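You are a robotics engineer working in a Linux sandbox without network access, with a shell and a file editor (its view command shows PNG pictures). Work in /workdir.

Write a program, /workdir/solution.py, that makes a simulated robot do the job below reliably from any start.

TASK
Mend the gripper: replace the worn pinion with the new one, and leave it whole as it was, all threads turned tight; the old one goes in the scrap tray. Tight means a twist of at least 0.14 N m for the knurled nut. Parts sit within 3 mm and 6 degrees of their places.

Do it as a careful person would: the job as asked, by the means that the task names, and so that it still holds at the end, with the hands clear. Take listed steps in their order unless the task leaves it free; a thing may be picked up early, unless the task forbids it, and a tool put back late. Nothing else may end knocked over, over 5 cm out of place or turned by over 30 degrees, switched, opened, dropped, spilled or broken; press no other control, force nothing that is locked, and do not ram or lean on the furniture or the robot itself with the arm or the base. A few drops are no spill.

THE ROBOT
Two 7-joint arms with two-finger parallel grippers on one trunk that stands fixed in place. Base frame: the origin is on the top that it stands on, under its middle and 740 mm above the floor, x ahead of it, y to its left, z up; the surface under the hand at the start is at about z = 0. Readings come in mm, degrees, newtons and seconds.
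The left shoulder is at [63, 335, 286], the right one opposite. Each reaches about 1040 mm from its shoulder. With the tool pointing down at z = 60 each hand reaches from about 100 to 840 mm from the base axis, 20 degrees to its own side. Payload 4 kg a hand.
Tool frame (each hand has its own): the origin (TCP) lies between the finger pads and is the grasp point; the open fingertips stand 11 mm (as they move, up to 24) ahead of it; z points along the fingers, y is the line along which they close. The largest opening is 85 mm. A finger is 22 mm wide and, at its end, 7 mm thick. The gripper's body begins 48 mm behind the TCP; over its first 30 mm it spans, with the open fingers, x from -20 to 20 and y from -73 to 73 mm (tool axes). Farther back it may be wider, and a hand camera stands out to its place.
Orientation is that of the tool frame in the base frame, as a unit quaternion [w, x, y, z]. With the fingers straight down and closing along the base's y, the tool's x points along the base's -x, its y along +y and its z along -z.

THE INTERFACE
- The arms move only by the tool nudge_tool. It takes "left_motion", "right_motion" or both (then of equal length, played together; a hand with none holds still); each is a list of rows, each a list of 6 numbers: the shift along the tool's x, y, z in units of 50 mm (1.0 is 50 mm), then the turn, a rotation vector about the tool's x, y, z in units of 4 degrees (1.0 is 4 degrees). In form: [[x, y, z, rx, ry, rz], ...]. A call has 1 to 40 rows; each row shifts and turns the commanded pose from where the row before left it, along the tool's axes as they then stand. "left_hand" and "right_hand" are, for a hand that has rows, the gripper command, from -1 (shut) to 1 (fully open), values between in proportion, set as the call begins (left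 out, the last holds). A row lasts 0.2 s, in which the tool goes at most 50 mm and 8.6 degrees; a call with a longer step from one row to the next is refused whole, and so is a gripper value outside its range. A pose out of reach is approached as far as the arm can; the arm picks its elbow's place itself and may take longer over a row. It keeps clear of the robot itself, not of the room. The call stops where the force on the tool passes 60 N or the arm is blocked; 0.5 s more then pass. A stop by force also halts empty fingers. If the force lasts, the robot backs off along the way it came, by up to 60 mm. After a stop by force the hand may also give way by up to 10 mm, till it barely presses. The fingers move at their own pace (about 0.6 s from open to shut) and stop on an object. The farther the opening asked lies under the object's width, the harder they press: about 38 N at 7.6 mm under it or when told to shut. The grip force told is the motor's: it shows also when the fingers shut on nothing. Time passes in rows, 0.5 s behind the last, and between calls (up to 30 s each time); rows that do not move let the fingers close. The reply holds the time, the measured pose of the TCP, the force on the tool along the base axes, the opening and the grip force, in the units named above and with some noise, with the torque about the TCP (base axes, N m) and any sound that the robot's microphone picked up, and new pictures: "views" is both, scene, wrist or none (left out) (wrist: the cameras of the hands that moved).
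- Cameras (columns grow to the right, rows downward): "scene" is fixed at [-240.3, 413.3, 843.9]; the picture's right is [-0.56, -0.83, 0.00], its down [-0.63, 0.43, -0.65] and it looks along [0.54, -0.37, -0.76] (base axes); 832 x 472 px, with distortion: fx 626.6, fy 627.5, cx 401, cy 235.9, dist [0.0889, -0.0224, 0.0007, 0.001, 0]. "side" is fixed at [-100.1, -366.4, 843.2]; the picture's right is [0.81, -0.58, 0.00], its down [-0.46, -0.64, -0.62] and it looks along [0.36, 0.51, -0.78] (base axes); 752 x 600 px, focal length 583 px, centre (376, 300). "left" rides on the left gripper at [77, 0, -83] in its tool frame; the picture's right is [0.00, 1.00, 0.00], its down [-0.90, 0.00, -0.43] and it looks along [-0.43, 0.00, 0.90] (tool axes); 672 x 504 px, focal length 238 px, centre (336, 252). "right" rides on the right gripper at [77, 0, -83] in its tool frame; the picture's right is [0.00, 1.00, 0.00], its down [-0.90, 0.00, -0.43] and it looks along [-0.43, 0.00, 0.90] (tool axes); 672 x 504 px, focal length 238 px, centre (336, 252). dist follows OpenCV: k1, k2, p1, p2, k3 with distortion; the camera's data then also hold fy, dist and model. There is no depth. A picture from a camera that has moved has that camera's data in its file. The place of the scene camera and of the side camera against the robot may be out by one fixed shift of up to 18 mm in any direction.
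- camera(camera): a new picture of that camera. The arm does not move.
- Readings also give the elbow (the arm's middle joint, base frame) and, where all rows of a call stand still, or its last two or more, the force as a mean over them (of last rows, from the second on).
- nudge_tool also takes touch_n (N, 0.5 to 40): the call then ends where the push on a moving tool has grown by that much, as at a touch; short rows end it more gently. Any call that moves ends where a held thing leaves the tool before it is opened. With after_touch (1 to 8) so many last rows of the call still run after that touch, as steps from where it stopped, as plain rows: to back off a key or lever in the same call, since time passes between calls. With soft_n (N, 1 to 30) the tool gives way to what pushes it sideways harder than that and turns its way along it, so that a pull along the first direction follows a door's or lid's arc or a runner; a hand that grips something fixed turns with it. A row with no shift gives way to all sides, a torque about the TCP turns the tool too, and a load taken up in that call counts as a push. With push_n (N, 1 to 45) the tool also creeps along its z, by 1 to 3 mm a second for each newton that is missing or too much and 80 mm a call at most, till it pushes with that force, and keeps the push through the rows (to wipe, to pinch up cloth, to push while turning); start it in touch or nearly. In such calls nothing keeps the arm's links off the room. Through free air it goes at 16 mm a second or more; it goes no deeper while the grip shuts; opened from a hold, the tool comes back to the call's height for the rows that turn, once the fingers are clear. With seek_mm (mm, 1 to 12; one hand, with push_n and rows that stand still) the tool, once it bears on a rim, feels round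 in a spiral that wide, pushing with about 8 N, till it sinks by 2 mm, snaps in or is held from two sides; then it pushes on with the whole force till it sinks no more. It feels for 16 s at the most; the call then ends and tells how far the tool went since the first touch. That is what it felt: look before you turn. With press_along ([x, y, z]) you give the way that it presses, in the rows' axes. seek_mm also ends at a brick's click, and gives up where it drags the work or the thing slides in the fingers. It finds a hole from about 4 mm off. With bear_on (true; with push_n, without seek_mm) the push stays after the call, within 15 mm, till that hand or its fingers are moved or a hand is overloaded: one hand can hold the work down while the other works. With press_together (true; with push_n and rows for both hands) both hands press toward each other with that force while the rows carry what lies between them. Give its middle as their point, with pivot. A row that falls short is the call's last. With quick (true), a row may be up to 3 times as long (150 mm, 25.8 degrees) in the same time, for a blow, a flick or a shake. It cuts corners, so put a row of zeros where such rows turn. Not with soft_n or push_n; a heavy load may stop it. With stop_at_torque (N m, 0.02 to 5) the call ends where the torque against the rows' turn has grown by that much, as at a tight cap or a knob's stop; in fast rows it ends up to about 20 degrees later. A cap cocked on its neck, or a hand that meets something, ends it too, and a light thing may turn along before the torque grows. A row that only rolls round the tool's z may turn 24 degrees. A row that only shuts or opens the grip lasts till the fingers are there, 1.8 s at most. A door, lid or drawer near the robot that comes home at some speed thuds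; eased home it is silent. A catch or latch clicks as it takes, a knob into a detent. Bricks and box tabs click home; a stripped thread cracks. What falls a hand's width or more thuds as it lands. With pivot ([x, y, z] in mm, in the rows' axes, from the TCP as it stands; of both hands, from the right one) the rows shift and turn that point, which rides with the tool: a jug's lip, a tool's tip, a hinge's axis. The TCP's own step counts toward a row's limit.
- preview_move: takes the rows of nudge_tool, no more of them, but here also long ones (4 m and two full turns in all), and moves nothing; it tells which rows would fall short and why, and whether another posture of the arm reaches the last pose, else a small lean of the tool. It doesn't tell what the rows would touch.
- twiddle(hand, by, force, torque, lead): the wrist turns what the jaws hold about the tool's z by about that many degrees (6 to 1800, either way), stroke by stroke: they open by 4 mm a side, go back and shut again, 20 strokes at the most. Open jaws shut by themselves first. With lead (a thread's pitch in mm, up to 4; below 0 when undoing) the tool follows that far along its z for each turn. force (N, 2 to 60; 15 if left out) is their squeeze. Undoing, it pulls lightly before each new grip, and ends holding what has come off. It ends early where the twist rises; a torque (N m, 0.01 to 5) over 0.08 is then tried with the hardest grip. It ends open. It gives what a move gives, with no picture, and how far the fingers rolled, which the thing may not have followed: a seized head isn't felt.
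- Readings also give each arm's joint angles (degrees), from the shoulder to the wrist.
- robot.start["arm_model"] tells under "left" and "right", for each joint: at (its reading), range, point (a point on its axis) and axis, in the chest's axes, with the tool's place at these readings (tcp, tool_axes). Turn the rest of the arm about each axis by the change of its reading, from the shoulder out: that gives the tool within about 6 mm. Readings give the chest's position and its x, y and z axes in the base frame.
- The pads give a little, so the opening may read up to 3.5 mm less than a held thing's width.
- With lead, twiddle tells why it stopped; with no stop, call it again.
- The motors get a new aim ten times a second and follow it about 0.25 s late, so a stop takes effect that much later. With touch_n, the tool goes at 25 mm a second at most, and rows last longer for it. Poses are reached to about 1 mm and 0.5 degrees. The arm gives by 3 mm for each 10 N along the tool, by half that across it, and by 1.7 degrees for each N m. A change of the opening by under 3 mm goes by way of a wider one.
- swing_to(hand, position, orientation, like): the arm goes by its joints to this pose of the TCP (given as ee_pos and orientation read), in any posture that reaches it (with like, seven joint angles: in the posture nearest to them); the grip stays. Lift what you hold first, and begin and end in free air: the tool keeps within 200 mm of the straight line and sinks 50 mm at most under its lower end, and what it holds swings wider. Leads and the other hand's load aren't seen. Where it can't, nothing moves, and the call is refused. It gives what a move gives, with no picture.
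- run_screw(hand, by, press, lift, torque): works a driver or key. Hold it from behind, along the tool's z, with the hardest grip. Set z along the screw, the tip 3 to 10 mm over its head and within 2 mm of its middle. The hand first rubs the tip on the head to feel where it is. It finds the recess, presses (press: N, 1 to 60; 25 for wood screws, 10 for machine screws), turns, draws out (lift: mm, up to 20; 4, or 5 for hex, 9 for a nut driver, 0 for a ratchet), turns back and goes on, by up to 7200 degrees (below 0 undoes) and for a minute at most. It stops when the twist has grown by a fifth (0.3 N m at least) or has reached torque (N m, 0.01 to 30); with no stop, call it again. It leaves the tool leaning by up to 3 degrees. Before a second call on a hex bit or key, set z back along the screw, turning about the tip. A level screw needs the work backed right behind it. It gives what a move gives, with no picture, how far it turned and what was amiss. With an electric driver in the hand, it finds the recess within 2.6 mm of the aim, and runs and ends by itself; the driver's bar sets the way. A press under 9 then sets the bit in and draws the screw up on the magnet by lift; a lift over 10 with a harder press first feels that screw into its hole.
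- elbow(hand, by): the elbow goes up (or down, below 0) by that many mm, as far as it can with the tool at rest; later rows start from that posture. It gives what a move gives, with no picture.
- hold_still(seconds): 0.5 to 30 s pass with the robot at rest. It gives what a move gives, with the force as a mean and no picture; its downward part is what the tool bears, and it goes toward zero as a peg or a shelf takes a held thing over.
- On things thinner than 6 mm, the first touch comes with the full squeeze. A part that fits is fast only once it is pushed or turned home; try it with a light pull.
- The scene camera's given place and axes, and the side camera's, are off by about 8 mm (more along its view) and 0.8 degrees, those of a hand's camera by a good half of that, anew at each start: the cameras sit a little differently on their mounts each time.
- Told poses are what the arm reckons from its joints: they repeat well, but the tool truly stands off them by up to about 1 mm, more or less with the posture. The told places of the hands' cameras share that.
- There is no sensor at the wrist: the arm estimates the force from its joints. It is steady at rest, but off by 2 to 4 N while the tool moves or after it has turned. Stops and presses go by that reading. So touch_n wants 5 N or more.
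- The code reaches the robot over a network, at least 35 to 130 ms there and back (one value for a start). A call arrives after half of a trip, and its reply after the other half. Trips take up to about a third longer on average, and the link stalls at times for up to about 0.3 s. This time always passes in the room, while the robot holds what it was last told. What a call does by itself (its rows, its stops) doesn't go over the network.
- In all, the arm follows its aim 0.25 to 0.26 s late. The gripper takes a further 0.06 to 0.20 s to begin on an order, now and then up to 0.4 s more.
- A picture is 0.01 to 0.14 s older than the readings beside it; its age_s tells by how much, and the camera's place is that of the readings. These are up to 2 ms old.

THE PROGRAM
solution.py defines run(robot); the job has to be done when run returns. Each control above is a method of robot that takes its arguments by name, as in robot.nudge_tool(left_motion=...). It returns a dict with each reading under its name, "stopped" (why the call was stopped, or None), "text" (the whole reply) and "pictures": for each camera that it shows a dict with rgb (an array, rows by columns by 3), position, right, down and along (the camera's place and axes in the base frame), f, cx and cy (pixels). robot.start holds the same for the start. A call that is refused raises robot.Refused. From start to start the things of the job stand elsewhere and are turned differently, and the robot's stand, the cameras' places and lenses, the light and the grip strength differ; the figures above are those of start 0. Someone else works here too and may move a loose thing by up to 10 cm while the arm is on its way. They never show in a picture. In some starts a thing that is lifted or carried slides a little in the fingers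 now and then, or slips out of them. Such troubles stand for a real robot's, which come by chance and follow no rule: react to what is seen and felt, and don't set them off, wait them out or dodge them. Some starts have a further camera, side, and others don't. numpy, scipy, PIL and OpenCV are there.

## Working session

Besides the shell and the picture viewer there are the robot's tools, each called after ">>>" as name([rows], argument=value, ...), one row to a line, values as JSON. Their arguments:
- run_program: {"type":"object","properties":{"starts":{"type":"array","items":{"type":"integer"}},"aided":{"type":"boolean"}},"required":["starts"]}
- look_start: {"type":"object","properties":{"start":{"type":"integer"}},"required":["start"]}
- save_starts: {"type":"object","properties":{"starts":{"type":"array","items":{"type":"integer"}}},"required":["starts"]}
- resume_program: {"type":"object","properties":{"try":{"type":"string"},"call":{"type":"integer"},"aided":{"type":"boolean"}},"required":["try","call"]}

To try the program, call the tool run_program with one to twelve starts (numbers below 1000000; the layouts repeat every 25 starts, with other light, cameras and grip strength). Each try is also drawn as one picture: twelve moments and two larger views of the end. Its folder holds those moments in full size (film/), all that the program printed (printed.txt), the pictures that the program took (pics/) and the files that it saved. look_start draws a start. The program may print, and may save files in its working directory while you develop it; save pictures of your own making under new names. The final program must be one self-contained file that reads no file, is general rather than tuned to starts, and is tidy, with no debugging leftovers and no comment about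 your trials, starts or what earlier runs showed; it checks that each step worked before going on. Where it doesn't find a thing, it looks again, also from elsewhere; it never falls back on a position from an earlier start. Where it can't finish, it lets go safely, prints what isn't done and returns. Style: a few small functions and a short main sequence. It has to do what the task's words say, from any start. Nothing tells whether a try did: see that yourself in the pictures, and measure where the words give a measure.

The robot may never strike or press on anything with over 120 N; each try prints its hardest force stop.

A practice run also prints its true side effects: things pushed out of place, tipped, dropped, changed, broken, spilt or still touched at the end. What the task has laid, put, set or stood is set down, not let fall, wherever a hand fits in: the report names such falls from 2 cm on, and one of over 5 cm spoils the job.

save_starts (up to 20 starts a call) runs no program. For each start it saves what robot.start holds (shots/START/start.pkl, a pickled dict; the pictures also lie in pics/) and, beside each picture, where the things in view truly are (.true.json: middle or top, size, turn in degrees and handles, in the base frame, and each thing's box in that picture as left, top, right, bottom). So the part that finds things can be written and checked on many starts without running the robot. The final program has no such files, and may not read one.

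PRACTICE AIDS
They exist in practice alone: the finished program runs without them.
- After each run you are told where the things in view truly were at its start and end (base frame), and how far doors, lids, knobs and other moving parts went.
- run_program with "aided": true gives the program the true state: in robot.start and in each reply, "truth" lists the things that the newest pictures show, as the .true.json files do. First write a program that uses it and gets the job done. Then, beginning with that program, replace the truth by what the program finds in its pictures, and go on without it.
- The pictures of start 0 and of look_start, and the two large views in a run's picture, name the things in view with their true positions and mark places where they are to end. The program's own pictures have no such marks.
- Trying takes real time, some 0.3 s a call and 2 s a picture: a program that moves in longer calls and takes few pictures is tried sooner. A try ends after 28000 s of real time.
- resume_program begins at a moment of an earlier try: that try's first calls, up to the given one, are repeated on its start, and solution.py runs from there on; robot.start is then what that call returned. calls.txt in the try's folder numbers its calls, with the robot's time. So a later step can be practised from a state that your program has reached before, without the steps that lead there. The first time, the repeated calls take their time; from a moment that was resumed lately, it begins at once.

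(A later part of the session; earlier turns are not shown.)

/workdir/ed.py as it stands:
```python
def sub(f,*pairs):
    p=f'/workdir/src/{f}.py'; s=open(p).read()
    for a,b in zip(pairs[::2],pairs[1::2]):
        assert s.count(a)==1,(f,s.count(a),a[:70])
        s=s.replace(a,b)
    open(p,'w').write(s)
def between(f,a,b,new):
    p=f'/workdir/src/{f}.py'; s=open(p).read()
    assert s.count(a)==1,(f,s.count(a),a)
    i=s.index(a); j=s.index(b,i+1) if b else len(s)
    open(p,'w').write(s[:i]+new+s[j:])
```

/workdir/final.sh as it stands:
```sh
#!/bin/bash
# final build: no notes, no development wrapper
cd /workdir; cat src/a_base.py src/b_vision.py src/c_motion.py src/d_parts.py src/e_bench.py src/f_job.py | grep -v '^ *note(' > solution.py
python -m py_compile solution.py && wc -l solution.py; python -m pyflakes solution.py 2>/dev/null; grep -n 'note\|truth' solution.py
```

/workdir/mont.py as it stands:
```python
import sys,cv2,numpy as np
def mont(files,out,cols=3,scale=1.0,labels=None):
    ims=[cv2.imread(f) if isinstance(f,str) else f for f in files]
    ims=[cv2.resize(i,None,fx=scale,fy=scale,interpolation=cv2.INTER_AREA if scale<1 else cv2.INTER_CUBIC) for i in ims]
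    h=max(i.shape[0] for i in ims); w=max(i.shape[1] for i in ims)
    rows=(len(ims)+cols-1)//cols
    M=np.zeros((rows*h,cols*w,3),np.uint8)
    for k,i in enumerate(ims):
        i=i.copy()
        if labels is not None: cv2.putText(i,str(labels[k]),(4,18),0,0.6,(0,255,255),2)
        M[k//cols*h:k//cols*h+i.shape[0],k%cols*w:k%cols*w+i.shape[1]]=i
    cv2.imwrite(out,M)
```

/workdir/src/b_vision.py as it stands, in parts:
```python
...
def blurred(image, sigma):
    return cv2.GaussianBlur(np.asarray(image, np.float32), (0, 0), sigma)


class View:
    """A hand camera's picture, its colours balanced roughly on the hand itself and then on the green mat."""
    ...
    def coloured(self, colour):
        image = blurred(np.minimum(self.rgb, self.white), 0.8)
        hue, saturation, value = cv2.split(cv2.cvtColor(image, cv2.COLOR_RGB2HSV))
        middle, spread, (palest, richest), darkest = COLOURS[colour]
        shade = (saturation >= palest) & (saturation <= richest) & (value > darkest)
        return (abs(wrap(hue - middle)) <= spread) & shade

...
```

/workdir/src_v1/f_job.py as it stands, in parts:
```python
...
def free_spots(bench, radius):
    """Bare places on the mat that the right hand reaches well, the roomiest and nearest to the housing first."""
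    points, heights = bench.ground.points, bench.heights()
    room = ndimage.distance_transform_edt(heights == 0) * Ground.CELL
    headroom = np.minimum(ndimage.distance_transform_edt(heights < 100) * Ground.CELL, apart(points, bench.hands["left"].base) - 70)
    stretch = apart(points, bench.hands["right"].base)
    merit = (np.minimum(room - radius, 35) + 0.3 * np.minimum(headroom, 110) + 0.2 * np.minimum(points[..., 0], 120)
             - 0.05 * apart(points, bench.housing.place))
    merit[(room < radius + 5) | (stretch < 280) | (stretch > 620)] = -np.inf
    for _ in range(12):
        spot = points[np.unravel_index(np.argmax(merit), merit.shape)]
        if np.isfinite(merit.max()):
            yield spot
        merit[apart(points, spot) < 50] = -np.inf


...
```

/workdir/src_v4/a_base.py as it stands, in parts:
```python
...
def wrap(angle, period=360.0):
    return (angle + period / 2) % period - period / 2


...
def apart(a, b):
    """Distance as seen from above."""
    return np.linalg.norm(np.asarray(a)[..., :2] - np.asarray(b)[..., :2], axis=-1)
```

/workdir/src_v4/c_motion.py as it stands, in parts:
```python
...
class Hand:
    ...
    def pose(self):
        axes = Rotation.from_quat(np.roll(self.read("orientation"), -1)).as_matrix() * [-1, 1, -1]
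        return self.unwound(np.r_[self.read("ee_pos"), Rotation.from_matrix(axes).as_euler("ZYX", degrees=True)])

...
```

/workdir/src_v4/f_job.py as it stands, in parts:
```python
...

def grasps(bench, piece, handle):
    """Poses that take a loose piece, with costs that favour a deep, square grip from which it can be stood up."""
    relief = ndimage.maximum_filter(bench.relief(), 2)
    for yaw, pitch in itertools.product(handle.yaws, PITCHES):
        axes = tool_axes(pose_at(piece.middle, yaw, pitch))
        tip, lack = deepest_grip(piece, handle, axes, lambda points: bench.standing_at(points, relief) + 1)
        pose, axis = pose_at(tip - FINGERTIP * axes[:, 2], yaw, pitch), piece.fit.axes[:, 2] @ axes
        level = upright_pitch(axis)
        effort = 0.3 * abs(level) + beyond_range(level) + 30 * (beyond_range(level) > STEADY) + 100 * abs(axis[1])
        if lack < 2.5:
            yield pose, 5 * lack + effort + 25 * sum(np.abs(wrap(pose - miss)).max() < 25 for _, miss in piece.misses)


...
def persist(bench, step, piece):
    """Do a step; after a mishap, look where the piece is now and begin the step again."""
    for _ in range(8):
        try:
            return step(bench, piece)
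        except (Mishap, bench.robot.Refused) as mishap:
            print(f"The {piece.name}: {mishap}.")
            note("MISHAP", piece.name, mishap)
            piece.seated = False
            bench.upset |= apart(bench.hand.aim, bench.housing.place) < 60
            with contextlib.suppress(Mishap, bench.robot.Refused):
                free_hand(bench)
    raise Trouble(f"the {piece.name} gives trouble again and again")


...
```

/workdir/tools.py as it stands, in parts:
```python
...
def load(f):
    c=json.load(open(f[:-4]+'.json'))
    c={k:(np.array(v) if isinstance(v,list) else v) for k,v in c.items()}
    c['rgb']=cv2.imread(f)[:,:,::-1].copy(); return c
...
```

```bash
cd /workdir; awk '{printf "%s:%s:%s ", $1,$2,substr($4,1,3)}' runs/031_start212/calls.txt | cut -c1-100; echo; wc -l runs/031_start212/calls.txt; ls runs/031_start212/pics/*.png | xargs -n1 basename | tr '\n' ' '; python - <<'E'
import json,glob,os
for f in sorted(glob.glob('/workdir/runs/031_start212/pics/*t.json'),key=lambda f:int(os.path.basename(f).split('_')[0])):
    j=json.load(open(f)); print(os.path.basename(f)[:-5],[round(x) for x in j['position']],end='; ')
E
```

```text
1:1.3:nud 2:9.0:swi 3:10.2:nud 4:17.9:swi 5:18.2:pre 6:20.8:nud 7:20.8:cam 8:21.7:pre 9:23.9:nud 10:

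684 runs/031_start212/calls.txt
000_left.png 000_right.png 000_scene.png 000_side.png 009_right.png 014_right.png 017_right.png 021_right.png 025_right.png 028_right.png 033_right.png 037_right.png 042_right.png 045_right.png 050_right.png 057_left.png 061_left.png 065_left.png 069_left.png 074_left.png 079_left.png 082_left.png 087_left.png 096_right.png 100_right.png 168_right.png 229_right.png 246_right.png 262_right.png 267_right.png 282_right.png 286_right.png 290_right.png 294_right.png 312_right.png 317_right.png 321_right.png 325_right.png 329_right.png 350_right.png 355_right.png 359_right.png 376_right.png 380_right.png 385_right.png 401_right.png 405_right.png 409_right.png 424_right.png 428_right.png 432_right.png 449_right.png 453_right.png 457_right.png 477_right.png 481_right.png 485_right.png 489_right.png 494_right.png 498_right.png 502_right.png 531_right.png 541_right.png 546_right.png 562_right.png 566_right.png 570_right.png 586_right.png 590_right.png 594_right.png 611_right.png 616_right.png 620_right.png 675_right.png 679_right.png 683_right.png 738_right.png 000_left [372, 100, 380]; 000_right [389, -280, 383]; 009_right [364, -127, 407]; 014_right [286, 98, 408]; 017_right [243, 272, 429]; 021_right [181, 73, 323]; 025_right [181, 76, 258]; 028_right [90, 16, 217]; 033_right [134, 32, 218]; 037_right [204, 88, 218]; 042_right [204, 74, 259]; 045_right [230, -27, 218]; 050_right [205, 22, 218]; 057_left [184, -32, 323]; 061_left [190, -39, 258]; 065_left [227, 62, 218]; 069_left [202, 25, 218]; 074_left [178, -62, 218]; 079_left [170, -51, 258]; 082_left [90, 16, 218]; 087_left [138, -9, 218]; 096_right [153, 255, 160]; 100_right [60, 160, 160]; 168_right [253, 193, 166]; 229_right [279, -28, 166]; 246_right [303, 322, 163]; 262_right [295, -78,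 152]; 267_right [290, -134, 408]; 282_right [316, -240, 149]; 286_right [291, -133, 408]; 290_right [152, 260, 166]; 294_right [58, 165, 166]; 312_right [186, 96, 187]; 317_right [221, -33, 188]; 321_right [155, 222, 159]; 325_right [62, 127, 159]; 329_right [202, 108, 151]; 350_right [144, 213, 145]; 355_right [50, 118, 152]; 359_right [202, 108, 152]; 376_right [145, 214, 144]; 380_right [51, 120, 151]; 385_right [202, 108, 151]; 401_right [144, 214, 145]; 405_right [50, 119, 151]; 409_right [204, 112, 151]; 424_right [144, 214, 144]; 428_right [50, 120, 150]; 432_right [202, 112, 151]; 449_right [145, 212, 145]; 453_right [51, 119, 152]; 457_right [204, 111, 151]; 477_right [305, -6, 161]; 481_right [302, 128, 160]; 485_right [187, 62, 159]; 489_right [318, 6, 153]; 494_right [299, 142, 151]; 498_right [184, 76, 151]; 502_right [319, 6, 152]; 531_right [352, -404, 174]; 541_right [417, -357, 160]; 546_right [302, -424, 160]; 562_right [176, 97, 188]; 566_right [315, -85, 145]; 570_right [315, -218, 145]; 586_right [166, 98, 199]; 590_right [302, 322, 155]; 594_right [205, 248, 155]; 611_right [167, 94, 212]; 616_right [252, 194, 167]; 620_right [286, 66, 167]; 675_right [124, -74, 223]; 679_right [279, -27, 167]; 683_right [278, -161, 167]; 738_right [180, -36, 223]; 
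```

```bash
cd /workdir; python - <<'E'
import cv2,numpy as np
ims=[]
for n in (312,317,321,325,329,350,376,424,449,457,477,489):
    im=cv2.imread(f'runs/031_start212/pics/{n}_right.png')[60:330,180:500]
    im=cv2.resize(np.uint8(np.clip(im*1.5,0,255)),None,fx=1.2,fy=1.2); cv2.putText(im,str(n),(4,16),0,.6,(0,255,255),1); ims.append(im)
cv2.imwrite('m.png',np.vstack([np.hstack(ims[i:i+4]) for i in range(0,12,4)]))
E
```

```text
(no output)
```

View /workdir/m.png

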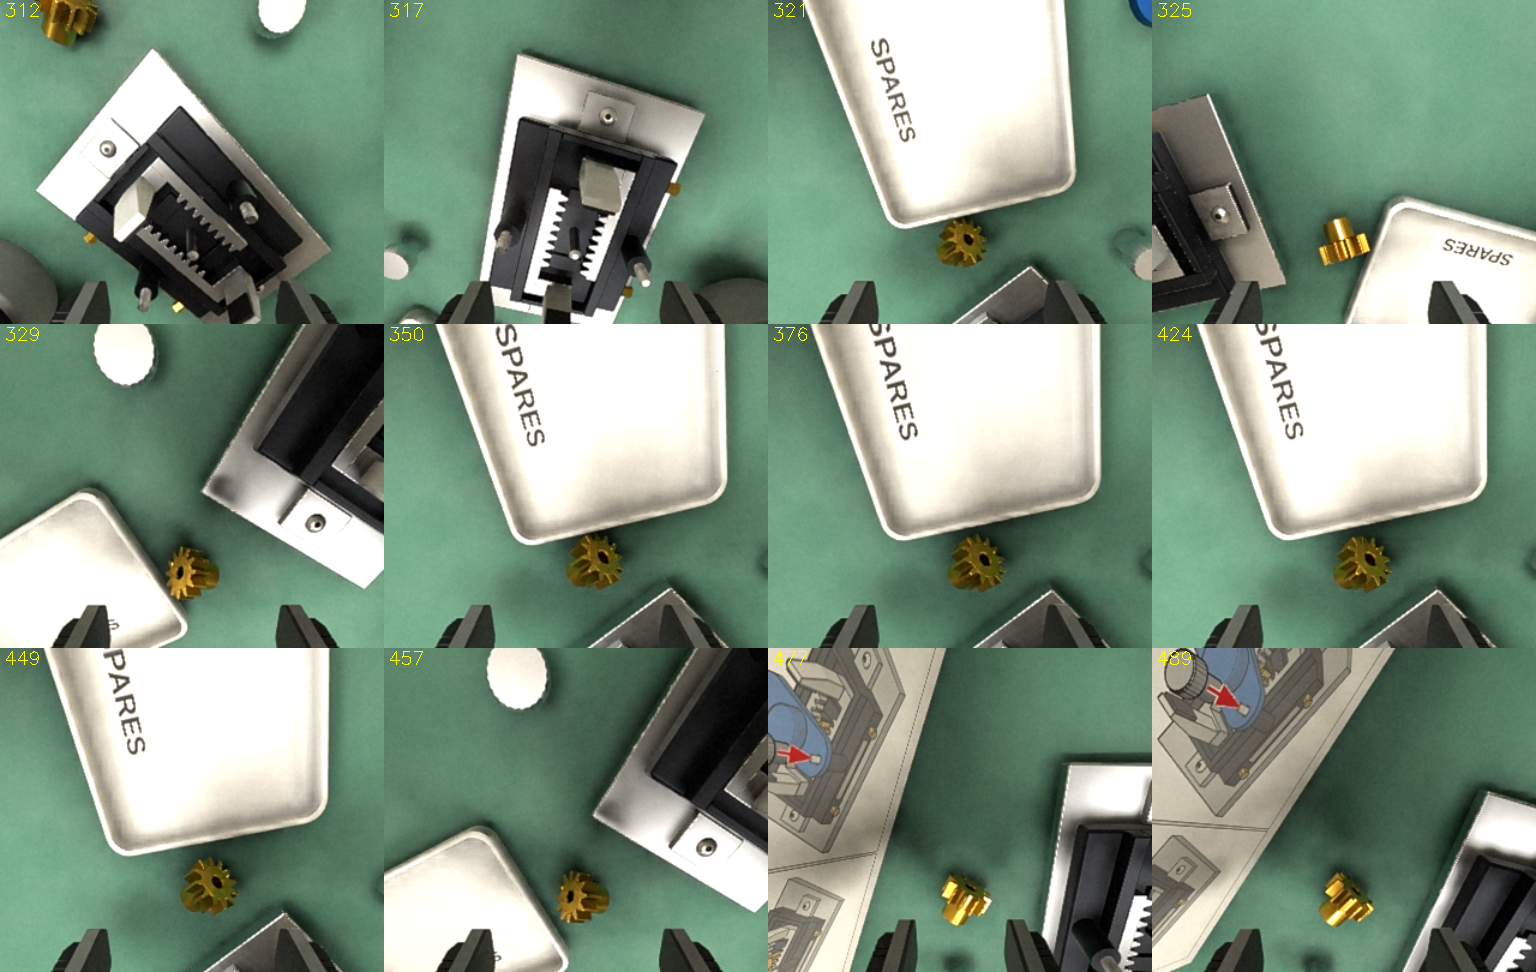

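```bash
cd /workdir; cat > e31.py <<'E'
from ed import *
sub('f_job','''def grasps(bench, piece, handle):
''','''def repeat_cost(piece, pose):
    """The cost of trying a failed grasp again, or one whose fingers come down in much the same places."""
    alike = [miss for old, miss in piece.misses
             if apart(old.place, piece.fit.place) < 25 and abs(wrap(pose[3] - miss[3], 180)) < 35]
    return sum(35 + 25 * (np.abs(wrap(pose - miss)).max() < 25) for miss in alike)


def grasps(bench, piece, handle):
''','''5 * lack + effort + 25 * sum(np.abs(wrap(pose - miss)).max() < 25 for _, miss in piece.misses)''','''5 * lack + effort + repeat_cost(piece, pose)''',
'''    for _ in range(8):
        try:
            return step''','''    for _ in range(12):
        try:
            return step''')
E
python e31.py; cat > t_cam.py <<'E'
from t_lib import *
fs=pickle.load(open('t_fs.pkl','rb'))
rows=[]
for (s,side),f in sorted(fs.items()):
    j=json.load(open(f[:-4]+'.json')); rgb=cv2.imread(f)[:,:,::-1]
    v=View(dict(j,rgb=rgb),np.zeros(6),85)
    mat=ndimage.binary_erosion(v.coloured('mat'),iterations=4)
    g=rgb.astype(np.float32).mean(axis=2)
    lvl=np.median(rgb[mat][:,1])
    noise=1.48*np.median(np.abs((g-blurred(g,2))[mat]))/lvl*100
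    def grad(sg):
        b=blurred(g,sg) if sg else g
        return np.hypot(cv2.Sobel(b,-1,1,0),cv2.Sobel(b,-1,0,1))
    g0,g1=grad(0),grad(2.0)
    top=(g1>np.percentile(g1[280:],97))&(g1>=cv2.dilate(g1,np.ones((1,3)))); top[:280]=0
    r=np.median(g0[top]/g1[top])
    rows.append((s,side=='left',lvl,noise,2/np.sqrt(max(r*r-1,.01)),j['f'],j['cx'],j['cy'],(rgb.max(axis=2)>=254).mean()*100, 'dist' in j))
rows=np.array(rows)
for i,k in enumerate('level noise blur f cx cy clipped dist'.split()):
    c=rows[:,2+i]; o=np.argsort(c)
    print(k,np.percentile(c,[0,1,5,50,95,99,100]),'low',[(int(rows[a,0]),'RL'[int(rows[a,1])]) for a in o[:4]],'high',[(int(rows[a,0]),'RL'[int(rows[a,1])]) for a in o[::-1][:7]])
E
python t_cam.py
```

```text
level [ 54.    64.    71.    88.   107.   122.18 139.  ] low [(111, 'R'), (1020, 'R'), (1036, 'R'), (126, 'L')] high [(127, 'R'), (106, 'L'), (1013, 'L'), (24, 'R'), (1059, 'R'), (1007, 'R'), (24, 'L')]
noise [0.6  0.63 0.71 1.26 2.47 2.91 3.07] low [(19, 'L'), (1007, 'R'), (1047, 'R'), (1010, 'L')] high [(18, 'L'), (21, 'L'), (1057, 'R'), (135, 'R'), (1031, 'R'), (1000, 'L'), (1029, 'R')]
blur [0.61 0.61 0.63 0.79 1.09 1.18 1.2 ] low [(1050, 'L'), (116, 'L'), (222, 'R'), (1002, 'L')] high [(1004, 'R'), (134, 'L'), (1058, 'L'), (1010, 'L'), (223, 'R'), (24, 'L'), (1017, 'R')]
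f [237.8 237.8 237.8 237.8 237.8 237.8 237.8] low [(0, 'L'), (0, 'R'), (1, 'L'), (1, 'R')] high [(1059, 'R'), (1059, 'L'), (1058, 'R'), (1058, 'L'), (1057, 'R'), (1057, 'L'), (1056, 'R')]
cx [336. 336. 336. 336. 336. 336. 336.] low [(0, 'L'), (0, 'R'), (1, 'L'), (1, 'R')] high [(1059, 'R'), (1059, 'L'), (1058, 'R'), (1058, 'L'), (1057, 'R'), (1057, 'L'), (1056, 'R')]
cy [252. 252. 252. 252. 252. 252. 252.] low [(0, 'L'), (0, 'R'), (1, 'L'), (1, 'R')] high [(1059, 'R'), (1059, 'L'), (1058, 'R'), (1058, 'L'), (1057, 'R'), (1057, 'L'), (1056, 'R')]
clipped [0.   0.   0.   0.   0.63 1.62 8.04] low [(1054, 'L'), (1044, 'R'), (1045, 'R'), (1046, 'L')] high [(127, 'R'), (221, 'R'), (106, 'L'), (105, 'R'), (1042, 'R'), (125, 'R'), (1002, 'R')]
dist [0. 0. 0. 0. 0. 0. 0.] low [(0, 'L'), (0, 'R'), (1, 'L'), (1, 'R')] high [(1059, 'R'), (1059, 'L'), (1058, 'R'), (1058, 'L'), (1057, 'R'), (1057, 'L'), (1056, 'R')]
```

```bash
cd /workdir; ./final.sh; awk 'length>120' solution.py | wc -l; cp solution.py solution_032.py
```

```text
1461 solution.py
0
```

>>> run_program(starts=[221,212,1020,1004,1057,1052,1033,300,301,303,305,306])

```text
start 221: the program ran to its end; ended at 867 s after 437 calls; force stops 0; side effects: none; picture: runs/035_start221/film.png
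truly, at the start (base frame, mm): gripper housing middle [174.0, 123.0, 34.0], turned -73.0 degrees; finger rack middle [170.0, 112.0, 52.0], turned -73.0 degrees; finger rack middle [177.0, 135.0, 52.0], turned 107.0 degrees; pinion middle [290.0, 203.0, 11.0], turned -98.0 degrees; bearing bridge middle [174.0, 123.0, 61.0], turned -73.0 degrees; knurled nut middle [138.0, 112.0, 73.0], turned -73.0 degrees; knurled nut middle [209.0, 134.0, 73.0], turned -73.0 degrees; worn pinion middle [174.0, 123.0, 37.0], turned -73.0 degrees; scrap tray top [200.0, -170.0, 4.0], turned 90.0 degrees; leaflet middle [475.0, 48.0, 133.0], turned -82.0 degrees; scrap tray middle [200.0, -170.0, 8.0], turned -90.0 degrees; spares dish middle [200.0, 320.0, 8.0], turned -90.0 degrees
truly, at the end (base frame, mm): gripper housing middle [174.0, 123.0, 34.0], turned -73.0 degrees; finger rack middle [171.0, 112.0, 52.0], turned -72.0 degrees; finger rack middle [177.0, 135.0, 52.0], turned 108.0 degrees; pinion middle [174.0, 123.0, 37.0], turned -73.0 degrees; bearing bridge middle [174.0, 123.0, 61.0], turned -72.0 degrees; knurled nut middle [138.0, 112.0, 73.0], turned -176.0 degrees; knurled nut middle [209.0, 134.0, 73.0], turned -176.0 degrees; worn pinion middle [215.0, -157.0, 15.0], turned -99.0 degrees; scrap tray top [200.0, -170.0, 4.0], turned 90.0 degrees; spares dish middle [200.0, 320.0, 8.0], turned -90.0 degrees

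start 212: the program ran to its end; ended at 890 s after 454 calls; force stops 0; side effects: none; picture: runs/035_start212/film.png
truly, at the start (base frame, mm): gripper housing middle [166.0, 21.0, 34.0], turned -60.0 degrees; finger rack middle [166.0, 9.0, 52.0], turned -60.0 degrees; finger rack middle [167.0, 33.0, 52.0], turned 120.0 degrees; pinion middle [130.0, 185.0, 15.0], turned 16.0 degrees; bearing bridge middle [166.0, 21.0, 61.0], turned -60.0 degrees; knurled nut middle [134.0, 2.0, 73.0], turned -60.0 degrees; knurled nut middle [199.0, 39.0, 73.0], turned -60.0 degrees; worn pinion middle [166.0, 21.0, 37.0], turned -60.0 degrees; scrap tray top [200.0, -270.0, 4.0], turned 90.0 degrees; leaflet middle [425.0, -24.0, 133.0], turned -81.0 degrees; scrap tray middle [200.0, -270.0, 8.0], turned -90.0 degrees; spares dish middle [153.0, 226.0, 8.0], turned -90.0 degrees
truly, at the end (base frame, mm): gripper housing middle [167.0, 21.0, 34.0], turned -60.0 degrees; finger rack middle [166.0, 9.0, 52.0], turned -60.0 degrees; finger rack middle [167.0, 33.0, 52.0], turned 120.0 degrees; pinion middle [167.0, 21.0, 37.0], turned 30.0 degrees; bearing bridge middle [166.0, 20.0, 61.0], turned -60.0 degrees; knurled nut middle [135.0, 2.0, 73.0], turned -166.0 degrees; knurled nut middle [199.0, 39.0, 73.0], turned -136.0 degrees; worn pinion middle [219.0, -265.0, 15.0], turned -131.0 degrees; scrap tray top [200.0, -270.0, 4.0], turned 90.0 degrees; scrap tray middle [200.0, -270.0, 8.0], turned -90.0 degrees

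start 1020: the program ran to its end; ended at 1014 s after 586 calls; force stops 0; side effects: none; picture: runs/035_start1020/film.png
truly, at the start (base frame, mm): gripper housing middle [210.0, 37.0, 34.0], turned -104.0 degrees; finger rack middle [201.0, 29.0, 52.0], turned -104.0 degrees; finger rack middle [218.0, 45.0, 52.0], turned 76.0 degrees; pinion middle [73.0, 236.0, 11.0], turned 144.0 degrees; bearing bridge middle [210.0, 37.0, 61.0], turned -104.0 degrees; knurled nut middle [174.0, 46.0, 73.0], turned -104.0 degrees; knurled nut middle [246.0, 28.0, 73.0], turned -104.0 degrees; worn pinion middle [210.0, 37.0, 37.0], turned -104.0 degrees; scrap tray top [200.0, -170.0, 4.0], turned 90.0 degrees; leaflet middle [447.0, 83.0, 133.0], turned -97.0 degrees; scrap tray middle [200.0, -170.0, 8.0], turned -90.0 degrees; spares dish middle [200.0, 320.0, 8.0], turned -90.0 degrees
truly, at the end (base frame, mm): gripper housing middle [209.0, 37.0, 34.0], turned -104.0 degrees; finger rack middle [201.0, 29.0, 52.0], turned -104.0 degrees; finger rack middle [218.0, 45.0, 52.0], turned 77.0 degrees; pinion middle [210.0, 37.0, 37.0], turned -43.0 degrees; bearing bridge middle [210.0, 37.0, 61.0], turned -104.0 degrees; knurled nut middle [173.0, 46.0, 73.0], turned 153.0 degrees; knurled nut middle [245.0, 28.0, 73.0], turned 167.0 degrees; worn pinion middle [214.0, -156.0, 15.0], turned -99.0 degrees; scrap tray top [200.0, -170.0, 4.0], turned 90.0 degrees; spares dish middle [200.0, 320.0, 8.0], turned -90.0 degrees
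The bearing: it slipped out of the fingers.

start 1004: the program ran to its end; ended at 863 s after 469 calls; force stops 0; side effects: none; picture: runs/035_start1004/film.png
truly, at the start (base frame, mm): gripper housing middle [238.0, 39.0, 34.0], turned -74.0 degrees; finger rack middle [234.0, 28.0, 52.0], turned -74.0 degrees; finger rack middle [241.0, 51.0, 52.0], turned 106.0 degrees; pinion middle [124.0, 96.0, 11.0], turned 11.0 degrees; bearing bridge middle [238.0, 39.0, 61.0], turned -74.0 degrees; knurled nut middle [202.0, 29.0, 73.0], turned -74.0 degrees; knurled nut middle [273.0, 49.0, 73.0], turned -74.0 degrees; worn pinion middle [238.0, 39.0, 37.0], turned -74.0 degrees; scrap tray top [200.0, -170.0, 4.0], turned 90.0 degrees; leaflet middle [464.0, 51.0, 133.0], turned -94.0 degrees; spares dish middle [200.0, 320.0, 8.0], turned -90.0 degrees; scrap tray middle [200.0, -170.0, 8.0], turned -90.0 degrees
truly, at the end (base frame, mm): gripper housing middle [238.0, 39.0, 34.0], turned -74.0 degrees; finger rack middle [234.0, 28.0, 52.0], turned -74.0 degrees; finger rack middle [241.0, 51.0, 52.0], turned 106.0 degrees; pinion middle [237.0, 40.0, 37.0], turned -14.0 degrees; bearing bridge middle [238.0, 39.0, 61.0], turned -74.0 degrees; knurled nut middle [190.0, 60.0, 41.0], turned -46.0 degrees; knurled nut middle [270.0, 186.0, 15.0], turned -121.0 degrees; worn pinion middle [215.0, -156.0, 15.0], turned -98.0 degrees; scrap tray top [200.0, -170.0, 4.0], turned 90.0 degrees; spares dish middle [200.0, 320.0, 8.0], turned -90.0 degrees
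The first nut: it is not between the fingers.
Stopped, because the first nut was not found. Not done: screw on the first nut, screw on the second nut.

start 1057: the program ran to its end; ended at 961 s after 470 calls; force stops 0; side effects: none; picture: runs/035_start1057/film.png
truly, at the start (base frame, mm): gripper housing middle [162.0, -32.0, 34.0], turned -66.0 degrees; finger rack middle [160.0, -43.0, 52.0], turned -66.0 degrees; finger rack middle [163.0, -20.0, 52.0], turned 114.0 degrees; pinion middle [284.0, 146.0, 11.0], turned -23.0 degrees; bearing bridge middle [162.0, -32.0, 61.0], turned -66.0 degrees; knurled nut middle [128.0, -47.0, 73.0], turned -66.0 degrees; knurled nut middle [195.0, -16.0, 73.0], turned -66.0 degrees; worn pinion middle [162.0, -32.0, 37.0], turned -66.0 degrees; scrap tray top [200.0, -270.0, 4.0], turned 90.0 degrees; leaflet middle [460.0, -59.0, 133.0], turned -80.0 degrees; scrap tray middle [200.0, -270.0, 8.0], turned -90.0 degrees
truly, at the end (base frame, mm): gripper housing middle [162.0, -32.0, 34.0], turned -66.0 degrees; finger rack middle [160.0, -43.0, 52.0], turned -66.0 degrees; finger rack middle [164.0, -20.0, 52.0], turned 114.0 degrees; pinion middle [161.0, -31.0, 37.0], turned -35.0 degrees; bearing bridge middle [162.0, -31.0, 61.0], turned -66.0 degrees; knurled nut middle [128.0, -47.0, 73.0], turned -160.0 degrees; knurled nut middle [196.0, -16.0, 73.0], turned -163.0 degrees; worn pinion middle [222.0, -265.0, 15.0], turned -128.0 degrees; scrap tray top [200.0, -270.0, 4.0], turned 90.0 degrees; scrap tray middle [200.0, -270.0, 8.0], turned -90.0 degrees; spares dish middle [200.0, 220.0, 8.0], turned -90.0 degrees
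The new pinion: it is no longer in the fingers.

start 1052: the program ran to its end; ended at 886 s after 462 calls; force stops 0; side effects: none; picture: runs/035_start1052/film.png
truly, at the start (base frame, mm): gripper housing middle [245.0, 78.0, 34.0], turned -99.0 degrees; finger rack middle [237.0, 70.0, 52.0], turned -99.0 degrees; finger rack middle [253.0, 87.0, 52.0], turned 82.0 degrees; pinion middle [103.0, 35.0, 11.0], turned 48.0 degrees; bearing bridge middle [245.0, 78.0, 61.0], turned -99.0 degrees; knurled nut middle [208.0, 84.0, 73.0], turned -99.0 degrees; knurled nut middle [281.0, 73.0, 73.0], turned -99.0 degrees; worn pinion middle [245.0, 78.0, 37.0], turned -99.0 degrees; scrap tray top [200.0, -170.0, 4.0], turned 90.0 degrees; leaflet middle [459.0, 138.0, 133.0], turned -89.0 degrees; scrap tray middle [200.0, -170.0, 8.0], turned -90.0 degrees; spares dish middle [200.0, 320.0, 8.0], turned -90.0 degrees
truly, at the end (base frame, mm): gripper housing middle [245.0, 78.0, 34.0], turned -98.0 degrees; finger rack middle [237.0, 69.0, 52.0], turned -98.0 degrees; finger rack middle [252.0, 87.0, 52.0], turned 82.0 degrees; pinion middle [244.0, 79.0, 37.0], turned 22.0 degrees; bearing bridge middle [245.0, 78.0, 61.0], turned -98.0 degrees; knurled nut middle [208.0, 84.0, 73.0], turned 129.0 degrees; knurled nut middle [281.0, 73.0, 73.0], turned 166.0 degrees; worn pinion middle [213.0, -157.0, 15.0], turned -99.0 degrees; scrap tray top [200.0, -170.0, 4.0], turned 90.0 degrees; spares dish middle [200.0, 320.0, 8.0], turned -90.0 degrees; leaflet middle [459.0, 138.0, 133.0], turned -89.0 degrees

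start 1033: the program ran to its end; ended at 974 s after 503 calls; force stops 0; side effects: none; picture: runs/035_start1033/film.png
truly, at the start (base frame, mm): gripper housing middle [192.0, 57.0, 34.0], turned -117.0 degrees; finger rack middle [182.0, 52.0, 52.0], turned -117.0 degrees; finger rack middle [202.0, 63.0, 52.0], turned 63.0 degrees; pinion middle [26.0, 106.0, 11.0], turned 90.0 degrees; bearing bridge middle [192.0, 57.0, 61.0], turned -117.0 degrees; knurled nut middle [159.0, 74.0, 73.0], turned -117.0 degrees; knurled nut middle [225.0, 41.0, 73.0], turned -117.0 degrees; worn pinion middle [192.0, 57.0, 37.0], turned -117.0 degrees; scrap tray top [200.0, -170.0, 4.0], turned 90.0 degrees; leaflet middle [457.0, -13.0, 133.0], turned -100.0 degrees; scrap tray middle [200.0, -170.0, 8.0], turned -90.0 degrees; spares dish middle [200.0, 320.0, 8.0], turned -90.0 degrees
truly, at the end (base frame, mm): gripper housing middle [192.0, 57.0, 34.0], turned -117.0 degrees; finger rack middle [181.0, 51.0, 52.0], turned -117.0 degrees; finger rack middle [202.0, 63.0, 52.0], turned 63.0 degrees; pinion middle [192.0, 57.0, 37.0], turned 92.0 degrees; bearing bridge middle [191.0, 58.0, 61.0], turned -117.0 degrees; knurled nut middle [159.0, 74.0, 73.0], turned 145.0 degrees; knurled nut middle [225.0, 40.0, 73.0], turned 140.0 degrees; worn pinion middle [213.0, -157.0, 15.0], turned -168.0 degrees; scrap tray top [200.0, -170.0, 4.0], turned 90.0 degrees; spares dish middle [200.0, 320.0, 8.0], turned -90.0 degrees
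The bearing: it slipped out of the fingers.

start 300: the program ran to its end; ended at 953 s after 467 calls; force stops 0; side effects: none; picture: runs/035_start300/film.png
truly, at the start (base frame, mm): gripper housing middle [216.0, 82.0, 34.0], turned -49.0 degrees; finger rack middle [217.0, 70.0, 52.0], turned -49.0 degrees; finger rack middle [214.0, 94.0, 52.0], turned 131.0 degrees; pinion middle [31.0, 81.0, 11.0], turned 100.0 degrees; bearing bridge middle [216.0, 82.0, 61.0], turned -49.0 degrees; knurled nut middle [188.0, 58.0, 73.0], turned -49.0 degrees; knurled nut middle [244.0, 107.0, 73.0], turned -49.0 degrees; worn pinion middle [216.0, 82.0, 37.0], turned -49.0 degrees; scrap tray top [200.0, -170.0, 4.0], turned 90.0 degrees; leaflet middle [466.0, 98.0, 133.0], turned -80.0 degrees; spares dish middle [200.0, 320.0, 8.0], turned -90.0 degrees; scrap tray middle [200.0, -170.0, 8.0], turned -90.0 degrees
truly, at the end (base frame, mm): gripper housing middle [216.0, 82.0, 34.0], turned -49.0 degrees; finger rack middle [218.0, 70.0, 52.0], turned -49.0 degrees; finger rack middle [214.0, 94.0, 52.0], turned 131.0 degrees; pinion middle [216.0, 82.0, 37.0], turned 131.0 degrees; bearing bridge middle [216.0, 82.0, 61.0], turned -48.0 degrees; knurled nut middle [188.0, 58.0, 73.0], turned -144.0 degrees; knurled nut middle [244.0, 107.0, 73.0], turned -129.0 degrees; worn pinion middle [215.0, -158.0, 15.0], turned -99.0 degrees; scrap tray top [200.0, -170.0, 4.0], turned 90.0 degrees; spares dish middle [200.0, 320.0, 8.0], turned -90.0 degrees

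start 301: the program ran to its end; ended at 884 s after 448 calls; force stops 0; side effects: none; picture: runs/035_start301/film.png
truly, at the start (base frame, mm): gripper housing middle [162.0, 69.0, 34.0], turned -97.0 degrees; finger rack middle [154.0, 60.0, 52.0], turned -97.0 degrees; finger rack middle [170.0, 78.0, 52.0], turned 83.0 degrees; pinion middle [284.0, 13.0, 11.0], turned 133.0 degrees; bearing bridge middle [162.0, 69.0, 61.0], turned -97.0 degrees; knurled nut middle [125.0, 73.0, 73.0], turned -97.0 degrees; knurled nut middle [199.0, 64.0, 73.0], turned -97.0 degrees; worn pinion middle [162.0, 69.0, 37.0], turned -97.0 degrees; scrap tray top [200.0, -170.0, 4.0], turned 90.0 degrees; leaflet middle [430.0, 1.0, 133.0], turned -89.0 degrees; spares dish middle [200.0, 320.0, 8.0], turned -90.0 degrees; scrap tray middle [200.0, -170.0, 8.0], turned -90.0 degrees
truly, at the end (base frame, mm): gripper housing middle [162.0, 69.0, 34.0], turned -97.0 degrees; finger rack middle [154.0, 59.0, 52.0], turned -97.0 degrees; finger rack middle [170.0, 78.0, 52.0], turned 83.0 degrees; pinion middle [162.0, 69.0, 37.0], turned 112.0 degrees; bearing bridge middle [162.0, 69.0, 61.0], turned -97.0 degrees; knurled nut middle [125.0, 73.0, 73.0], turned 159.0 degrees; knurled nut middle [199.0, 64.0, 73.0], turned -178.0 degrees; worn pinion middle [213.0, -158.0, 15.0], turned -99.0 degrees; scrap tray top [200.0, -170.0, 4.0], turned 90.0 degrees; spares dish middle [200.0, 320.0, 8.0], turned -90.0 degrees

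start 303: the program ran to its end; ended at 919 s after 456 calls; force stops 0; side effects: none; picture: runs/035_start303/film.png
truly, at the start (base frame, mm): gripper housing middle [170.0, 81.0, 34.0], turned -66.0 degrees; finger rack middle [168.0, 70.0, 52.0], turned -66.0 degrees; finger rack middle [172.0, 93.0, 52.0], turned 114.0 degrees; pinion middle [211.0, 454.0, 11.0], turned -27.0 degrees; bearing bridge middle [170.0, 81.0, 61.0], turned -66.0 degrees; knurled nut middle [136.0, 67.0, 73.0], turned -66.0 degrees; knurled nut middle [204.0, 96.0, 73.0], turned -66.0 degrees; worn pinion middle [170.0, 81.0, 37.0], turned -66.0 degrees; scrap tray top [200.0, -170.0, 4.0], turned 90.0 degrees; leaflet middle [431.0, 104.0, 133.0], turned -84.0 degrees; spares dish middle [200.0, 320.0, 8.0], turned -90.0 degrees; scrap tray middle [200.0, -170.0, 8.0], turned -90.0 degrees
truly, at the end (base frame, mm): gripper housing middle [170.0, 81.0, 34.0], turned -67.0 degrees; finger rack middle [168.0, 69.0, 52.0], turned -67.0 degrees; finger rack middle [172.0, 93.0, 52.0], turned 113.0 degrees; pinion middle [170.0, 81.0, 37.0], turned -6.0 degrees; bearing bridge middle [170.0, 81.0, 61.0], turned -66.0 degrees; knurled nut middle [136.0, 67.0, 73.0], turned -169.0 degrees; knurled nut middle [204.0, 96.0, 73.0], turned -165.0 degrees; worn pinion middle [214.0, -157.0, 15.0], turned -99.0 degrees; scrap tray top [200.0, -170.0, 4.0], turned 90.0 degrees; spares dish middle [200.0, 320.0, 8.0], turned -90.0 degrees

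start 305: the program ran to its end; ended at 892 s after 449 calls; force stops 0; side effects: none; picture: runs/035_start305/film.png
truly, at the start (base frame, mm): gripper housing middle [156.0, 67.0, 34.0], turned -101.0 degrees; finger rack middle [148.0, 59.0, 52.0], turned -101.0 degrees; finger rack middle [164.0, 76.0, 52.0], turned 79.0 degrees; pinion middle [201.0, 208.0, 11.0], turned 6.0 degrees; bearing bridge middle [156.0, 67.0, 61.0], turned -101.0 degrees; knurled nut middle [120.0, 74.0, 73.0], turned -101.0 degrees; knurled nut middle [192.0, 60.0, 73.0], turned -101.0 degrees; worn pinion middle [156.0, 67.0, 37.0], turned -101.0 degrees; scrap tray top [200.0, -170.0, 4.0], turned 90.0 degrees; leaflet middle [435.0, 100.0, 133.0], turned -90.0 degrees; scrap tray middle [200.0, -170.0, 8.0], turned -90.0 degrees; spares dish middle [200.0, 320.0, 8.0], turned -90.0 degrees
truly, at the end (base frame, mm): gripper housing middle [156.0, 67.0, 34.0], turned -102.0 degrees; finger rack middle [148.0, 58.0, 52.0], turned -101.0 degrees; finger rack middle [165.0, 75.0, 52.0], turned 79.0 degrees; pinion middle [156.0, 67.0, 37.0], turned -41.0 degrees; bearing bridge middle [157.0, 66.0, 61.0], turned -102.0 degrees; knurled nut middle [120.0, 74.0, 73.0], turned 161.0 degrees; knurled nut middle [193.0, 59.0, 73.0], turned 142.0 degrees; worn pinion middle [213.0, -159.0, 15.0], turned -99.0 degrees; scrap tray top [200.0, -170.0, 4.0], turned 90.0 degrees; spares dish middle [200.0, 320.0, 8.0], turned -90.0 degrees

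start 306: the program ran to its end; ended at 917 s after 485 calls; force stops 0; side effects: none; picture: runs/035_start306/film.png
truly, at the start (base frame, mm): gripper housing middle [225.0, 49.0, 34.0], turned -66.0 degrees; finger rack middle [223.0, 37.0, 52.0], turned -66.0 degrees; finger rack middle [227.0, 60.0, 52.0], turned 114.0 degrees; pinion middle [57.0, 242.0, 11.0], turned 130.0 degrees; bearing bridge middle [225.0, 49.0, 61.0], turned -66.0 degrees; knurled nut middle [191.0, 34.0, 73.0], turned -66.0 degrees; knurled nut middle [259.0, 64.0, 73.0], turned -66.0 degrees; worn pinion middle [225.0, 49.0, 37.0], turned -66.0 degrees; scrap tray top [200.0, -170.0, 4.0], turned 90.0 degrees; leaflet middle [474.0, 37.0, 133.0], turned -98.0 degrees; spares dish middle [200.0, 320.0, 8.0], turned -90.0 degrees; scrap tray middle [200.0, -170.0, 8.0], turned -90.0 degrees
truly, at the end (base frame, mm): gripper housing middle [225.0, 49.0, 34.0], turned -66.0 degrees; finger rack middle [223.0, 37.0, 52.0], turned -66.0 degrees; finger rack middle [227.0, 60.0, 52.0], turned 114.0 degrees; pinion middle [225.0, 49.0, 37.0], turned 114.0 degrees; bearing bridge middle [225.0, 49.0, 61.0], turned -66.0 degrees; knurled nut middle [191.0, 34.0, 73.0], turned -160.0 degrees; knurled nut middle [259.0, 64.0, 73.0], turned -171.0 degrees; worn pinion middle [214.0, -158.0, 15.0], turned -104.0 degrees; scrap tray top [200.0, -170.0, 4.0], turned 90.0 degrees; spares dish middle [200.0, 320.0, 8.0], turned -90.0 degrees
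```

```bash
cd /workdir; tail -n +300 runs/035_start1004/calls.txt | awk '{printf "%s:%s:%s ", $1,$2,substr($4,1,3)}' | cut -c1-1500; echo; python - <<'E'
import json,glob,os
for f in sorted(glob.glob('/workdir/runs/035_start1004/pics/*t.json'),key=lambda f:int(os.path.basename(f).split('_')[0])):
    j=json.load(open(f))
    if int(os.path.basename(f).split('_')[0])>300: print(os.path.basename(f)[:-5],[round(x) for x in j['position']],end='; ')
E
```

```text
300:548.4:nud 301:551.1:nud 302:552.1:nud 303:553.4:nud 304:553.5:cam 305:555.2:pre 306:555.3:pre 307:558.1:nud 308:558.2:cam 309:559.2:pre 310:559.4:pre 311:561.7:nud 312:561.8:cam 313:564.5:pre 314:564.6:pre 315:568.8:nud 316:569.8:nud 317:571.7:nud 318:573.4:nud 319:574.9:nud 320:575.4:pre 321:575.6:pre 322:579.3:nud 323:580.3:nud 324:583.5:nud 325:584.6:nud 326:586.0:nud 327:586.0:cam 328:588.2:pre 329:588.3:pre 330:590.5:nud 331:592.0:elb 332:592.0:cam 333:593.3:pre 334:593.4:pre 335:595.9:nud 336:596.0:cam 337:600.8:pre 338:600.9:pre 339:605.1:nud 340:606.0:nud 341:608.0:nud 342:609.6:nud 343:611.2:nud 344:611.8:pre 345:611.9:pre 346:614.6:nud 347:615.7:nud 348:617.6:nud 349:618.6:nud 350:619.3:nud 351:621.6:nud 352:622.5:nud 353:624.1:nud 354:627.8:nud 355:629.0:nud 356:630.1:nud 357:631.5:nud 358:632.7:pre 359:632.8:pre 360:636.4:nud 361:638.2:elb 362:638.2:cam 363:639.3:pre 364:639.5:pre 365:641.9:nud 366:642.0:cam 367:644.4:pre 368:644.5:pre 369:648.5:nud 370:648.5:cam 371:649.8:pre 372:649.9:pre 373:652.5:nud 374:652.6:cam 375:653.9:pre 376:654.0:pre 377:657.6:nud 378:657.7:cam 379:658.9:pre 380:660.6:nud 381:660.7:cam 382:662.4:pre 383:666.3:nud 384:666.4:cam 385:667.9:pre 386:671.9:nud 387:673.1:elb 388:673.4:cam 389:675.0:pre 390:679.1:nud 391:680.1:nud 392:681.1:pre 393:684.3:nud 394:685.9:elb 395:685.9:cam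 396:687.0:pre 397:687.2:pre 398:691.0:nud 399:691.0:cam 400:692.2:pre 401:692.4:pre 402:696.3:nud 403:696.9:pre 404:702.0:nud 405:702.0:cam 406:704.0:pre 40

308_right [284, 100, 188]; 313_right [276, 106, 186]; 317_right [161, 39, 198]; 321_right [292, -12, 173]; 326_right [162, 235, 145]; 330_right [68, 141, 144]; 346_right [257, 113, 200]; 350_right [404, -234, 156]; 354_right [276, -200, 156]; 370_right [258, 115, 210]; 375_right [225, 246, 167]; 379_right [260, 118, 167]; 406_right [222, 104, 223]; 410_right [255, -24, 224]; 415_right [226, 242, 164]; 419_right [260, 113, 166]; 423_right [286, 98, 406]; 426_right [229, 222, 382]; 429_right [288, -132, 406]; 433_right [392, 164, 406]; 441_left [456, 351, 183]; 445_left [338, 233, 184]; 451_right [243, 273, 432]; 454_right [229, 332, 169]; 458_right [135, 238, 170]; 463_right [258, 203, 154]; 467_right [364, -125, 408]; 471_right [406, -290, 408]; 477_left [212, -9, 408]; 480_left [368, 164, 408]; 483_left [403, 470, 410]; 488_right [224, 244, 169]; 492_right [259, 114, 169]; 496_right [229, 331, 169]; 501_right [135, 238, 169]; 505_right [267, 204, 153]; 510_right [372, 355, 184]; 514_right [347, 224, 264]; 
```

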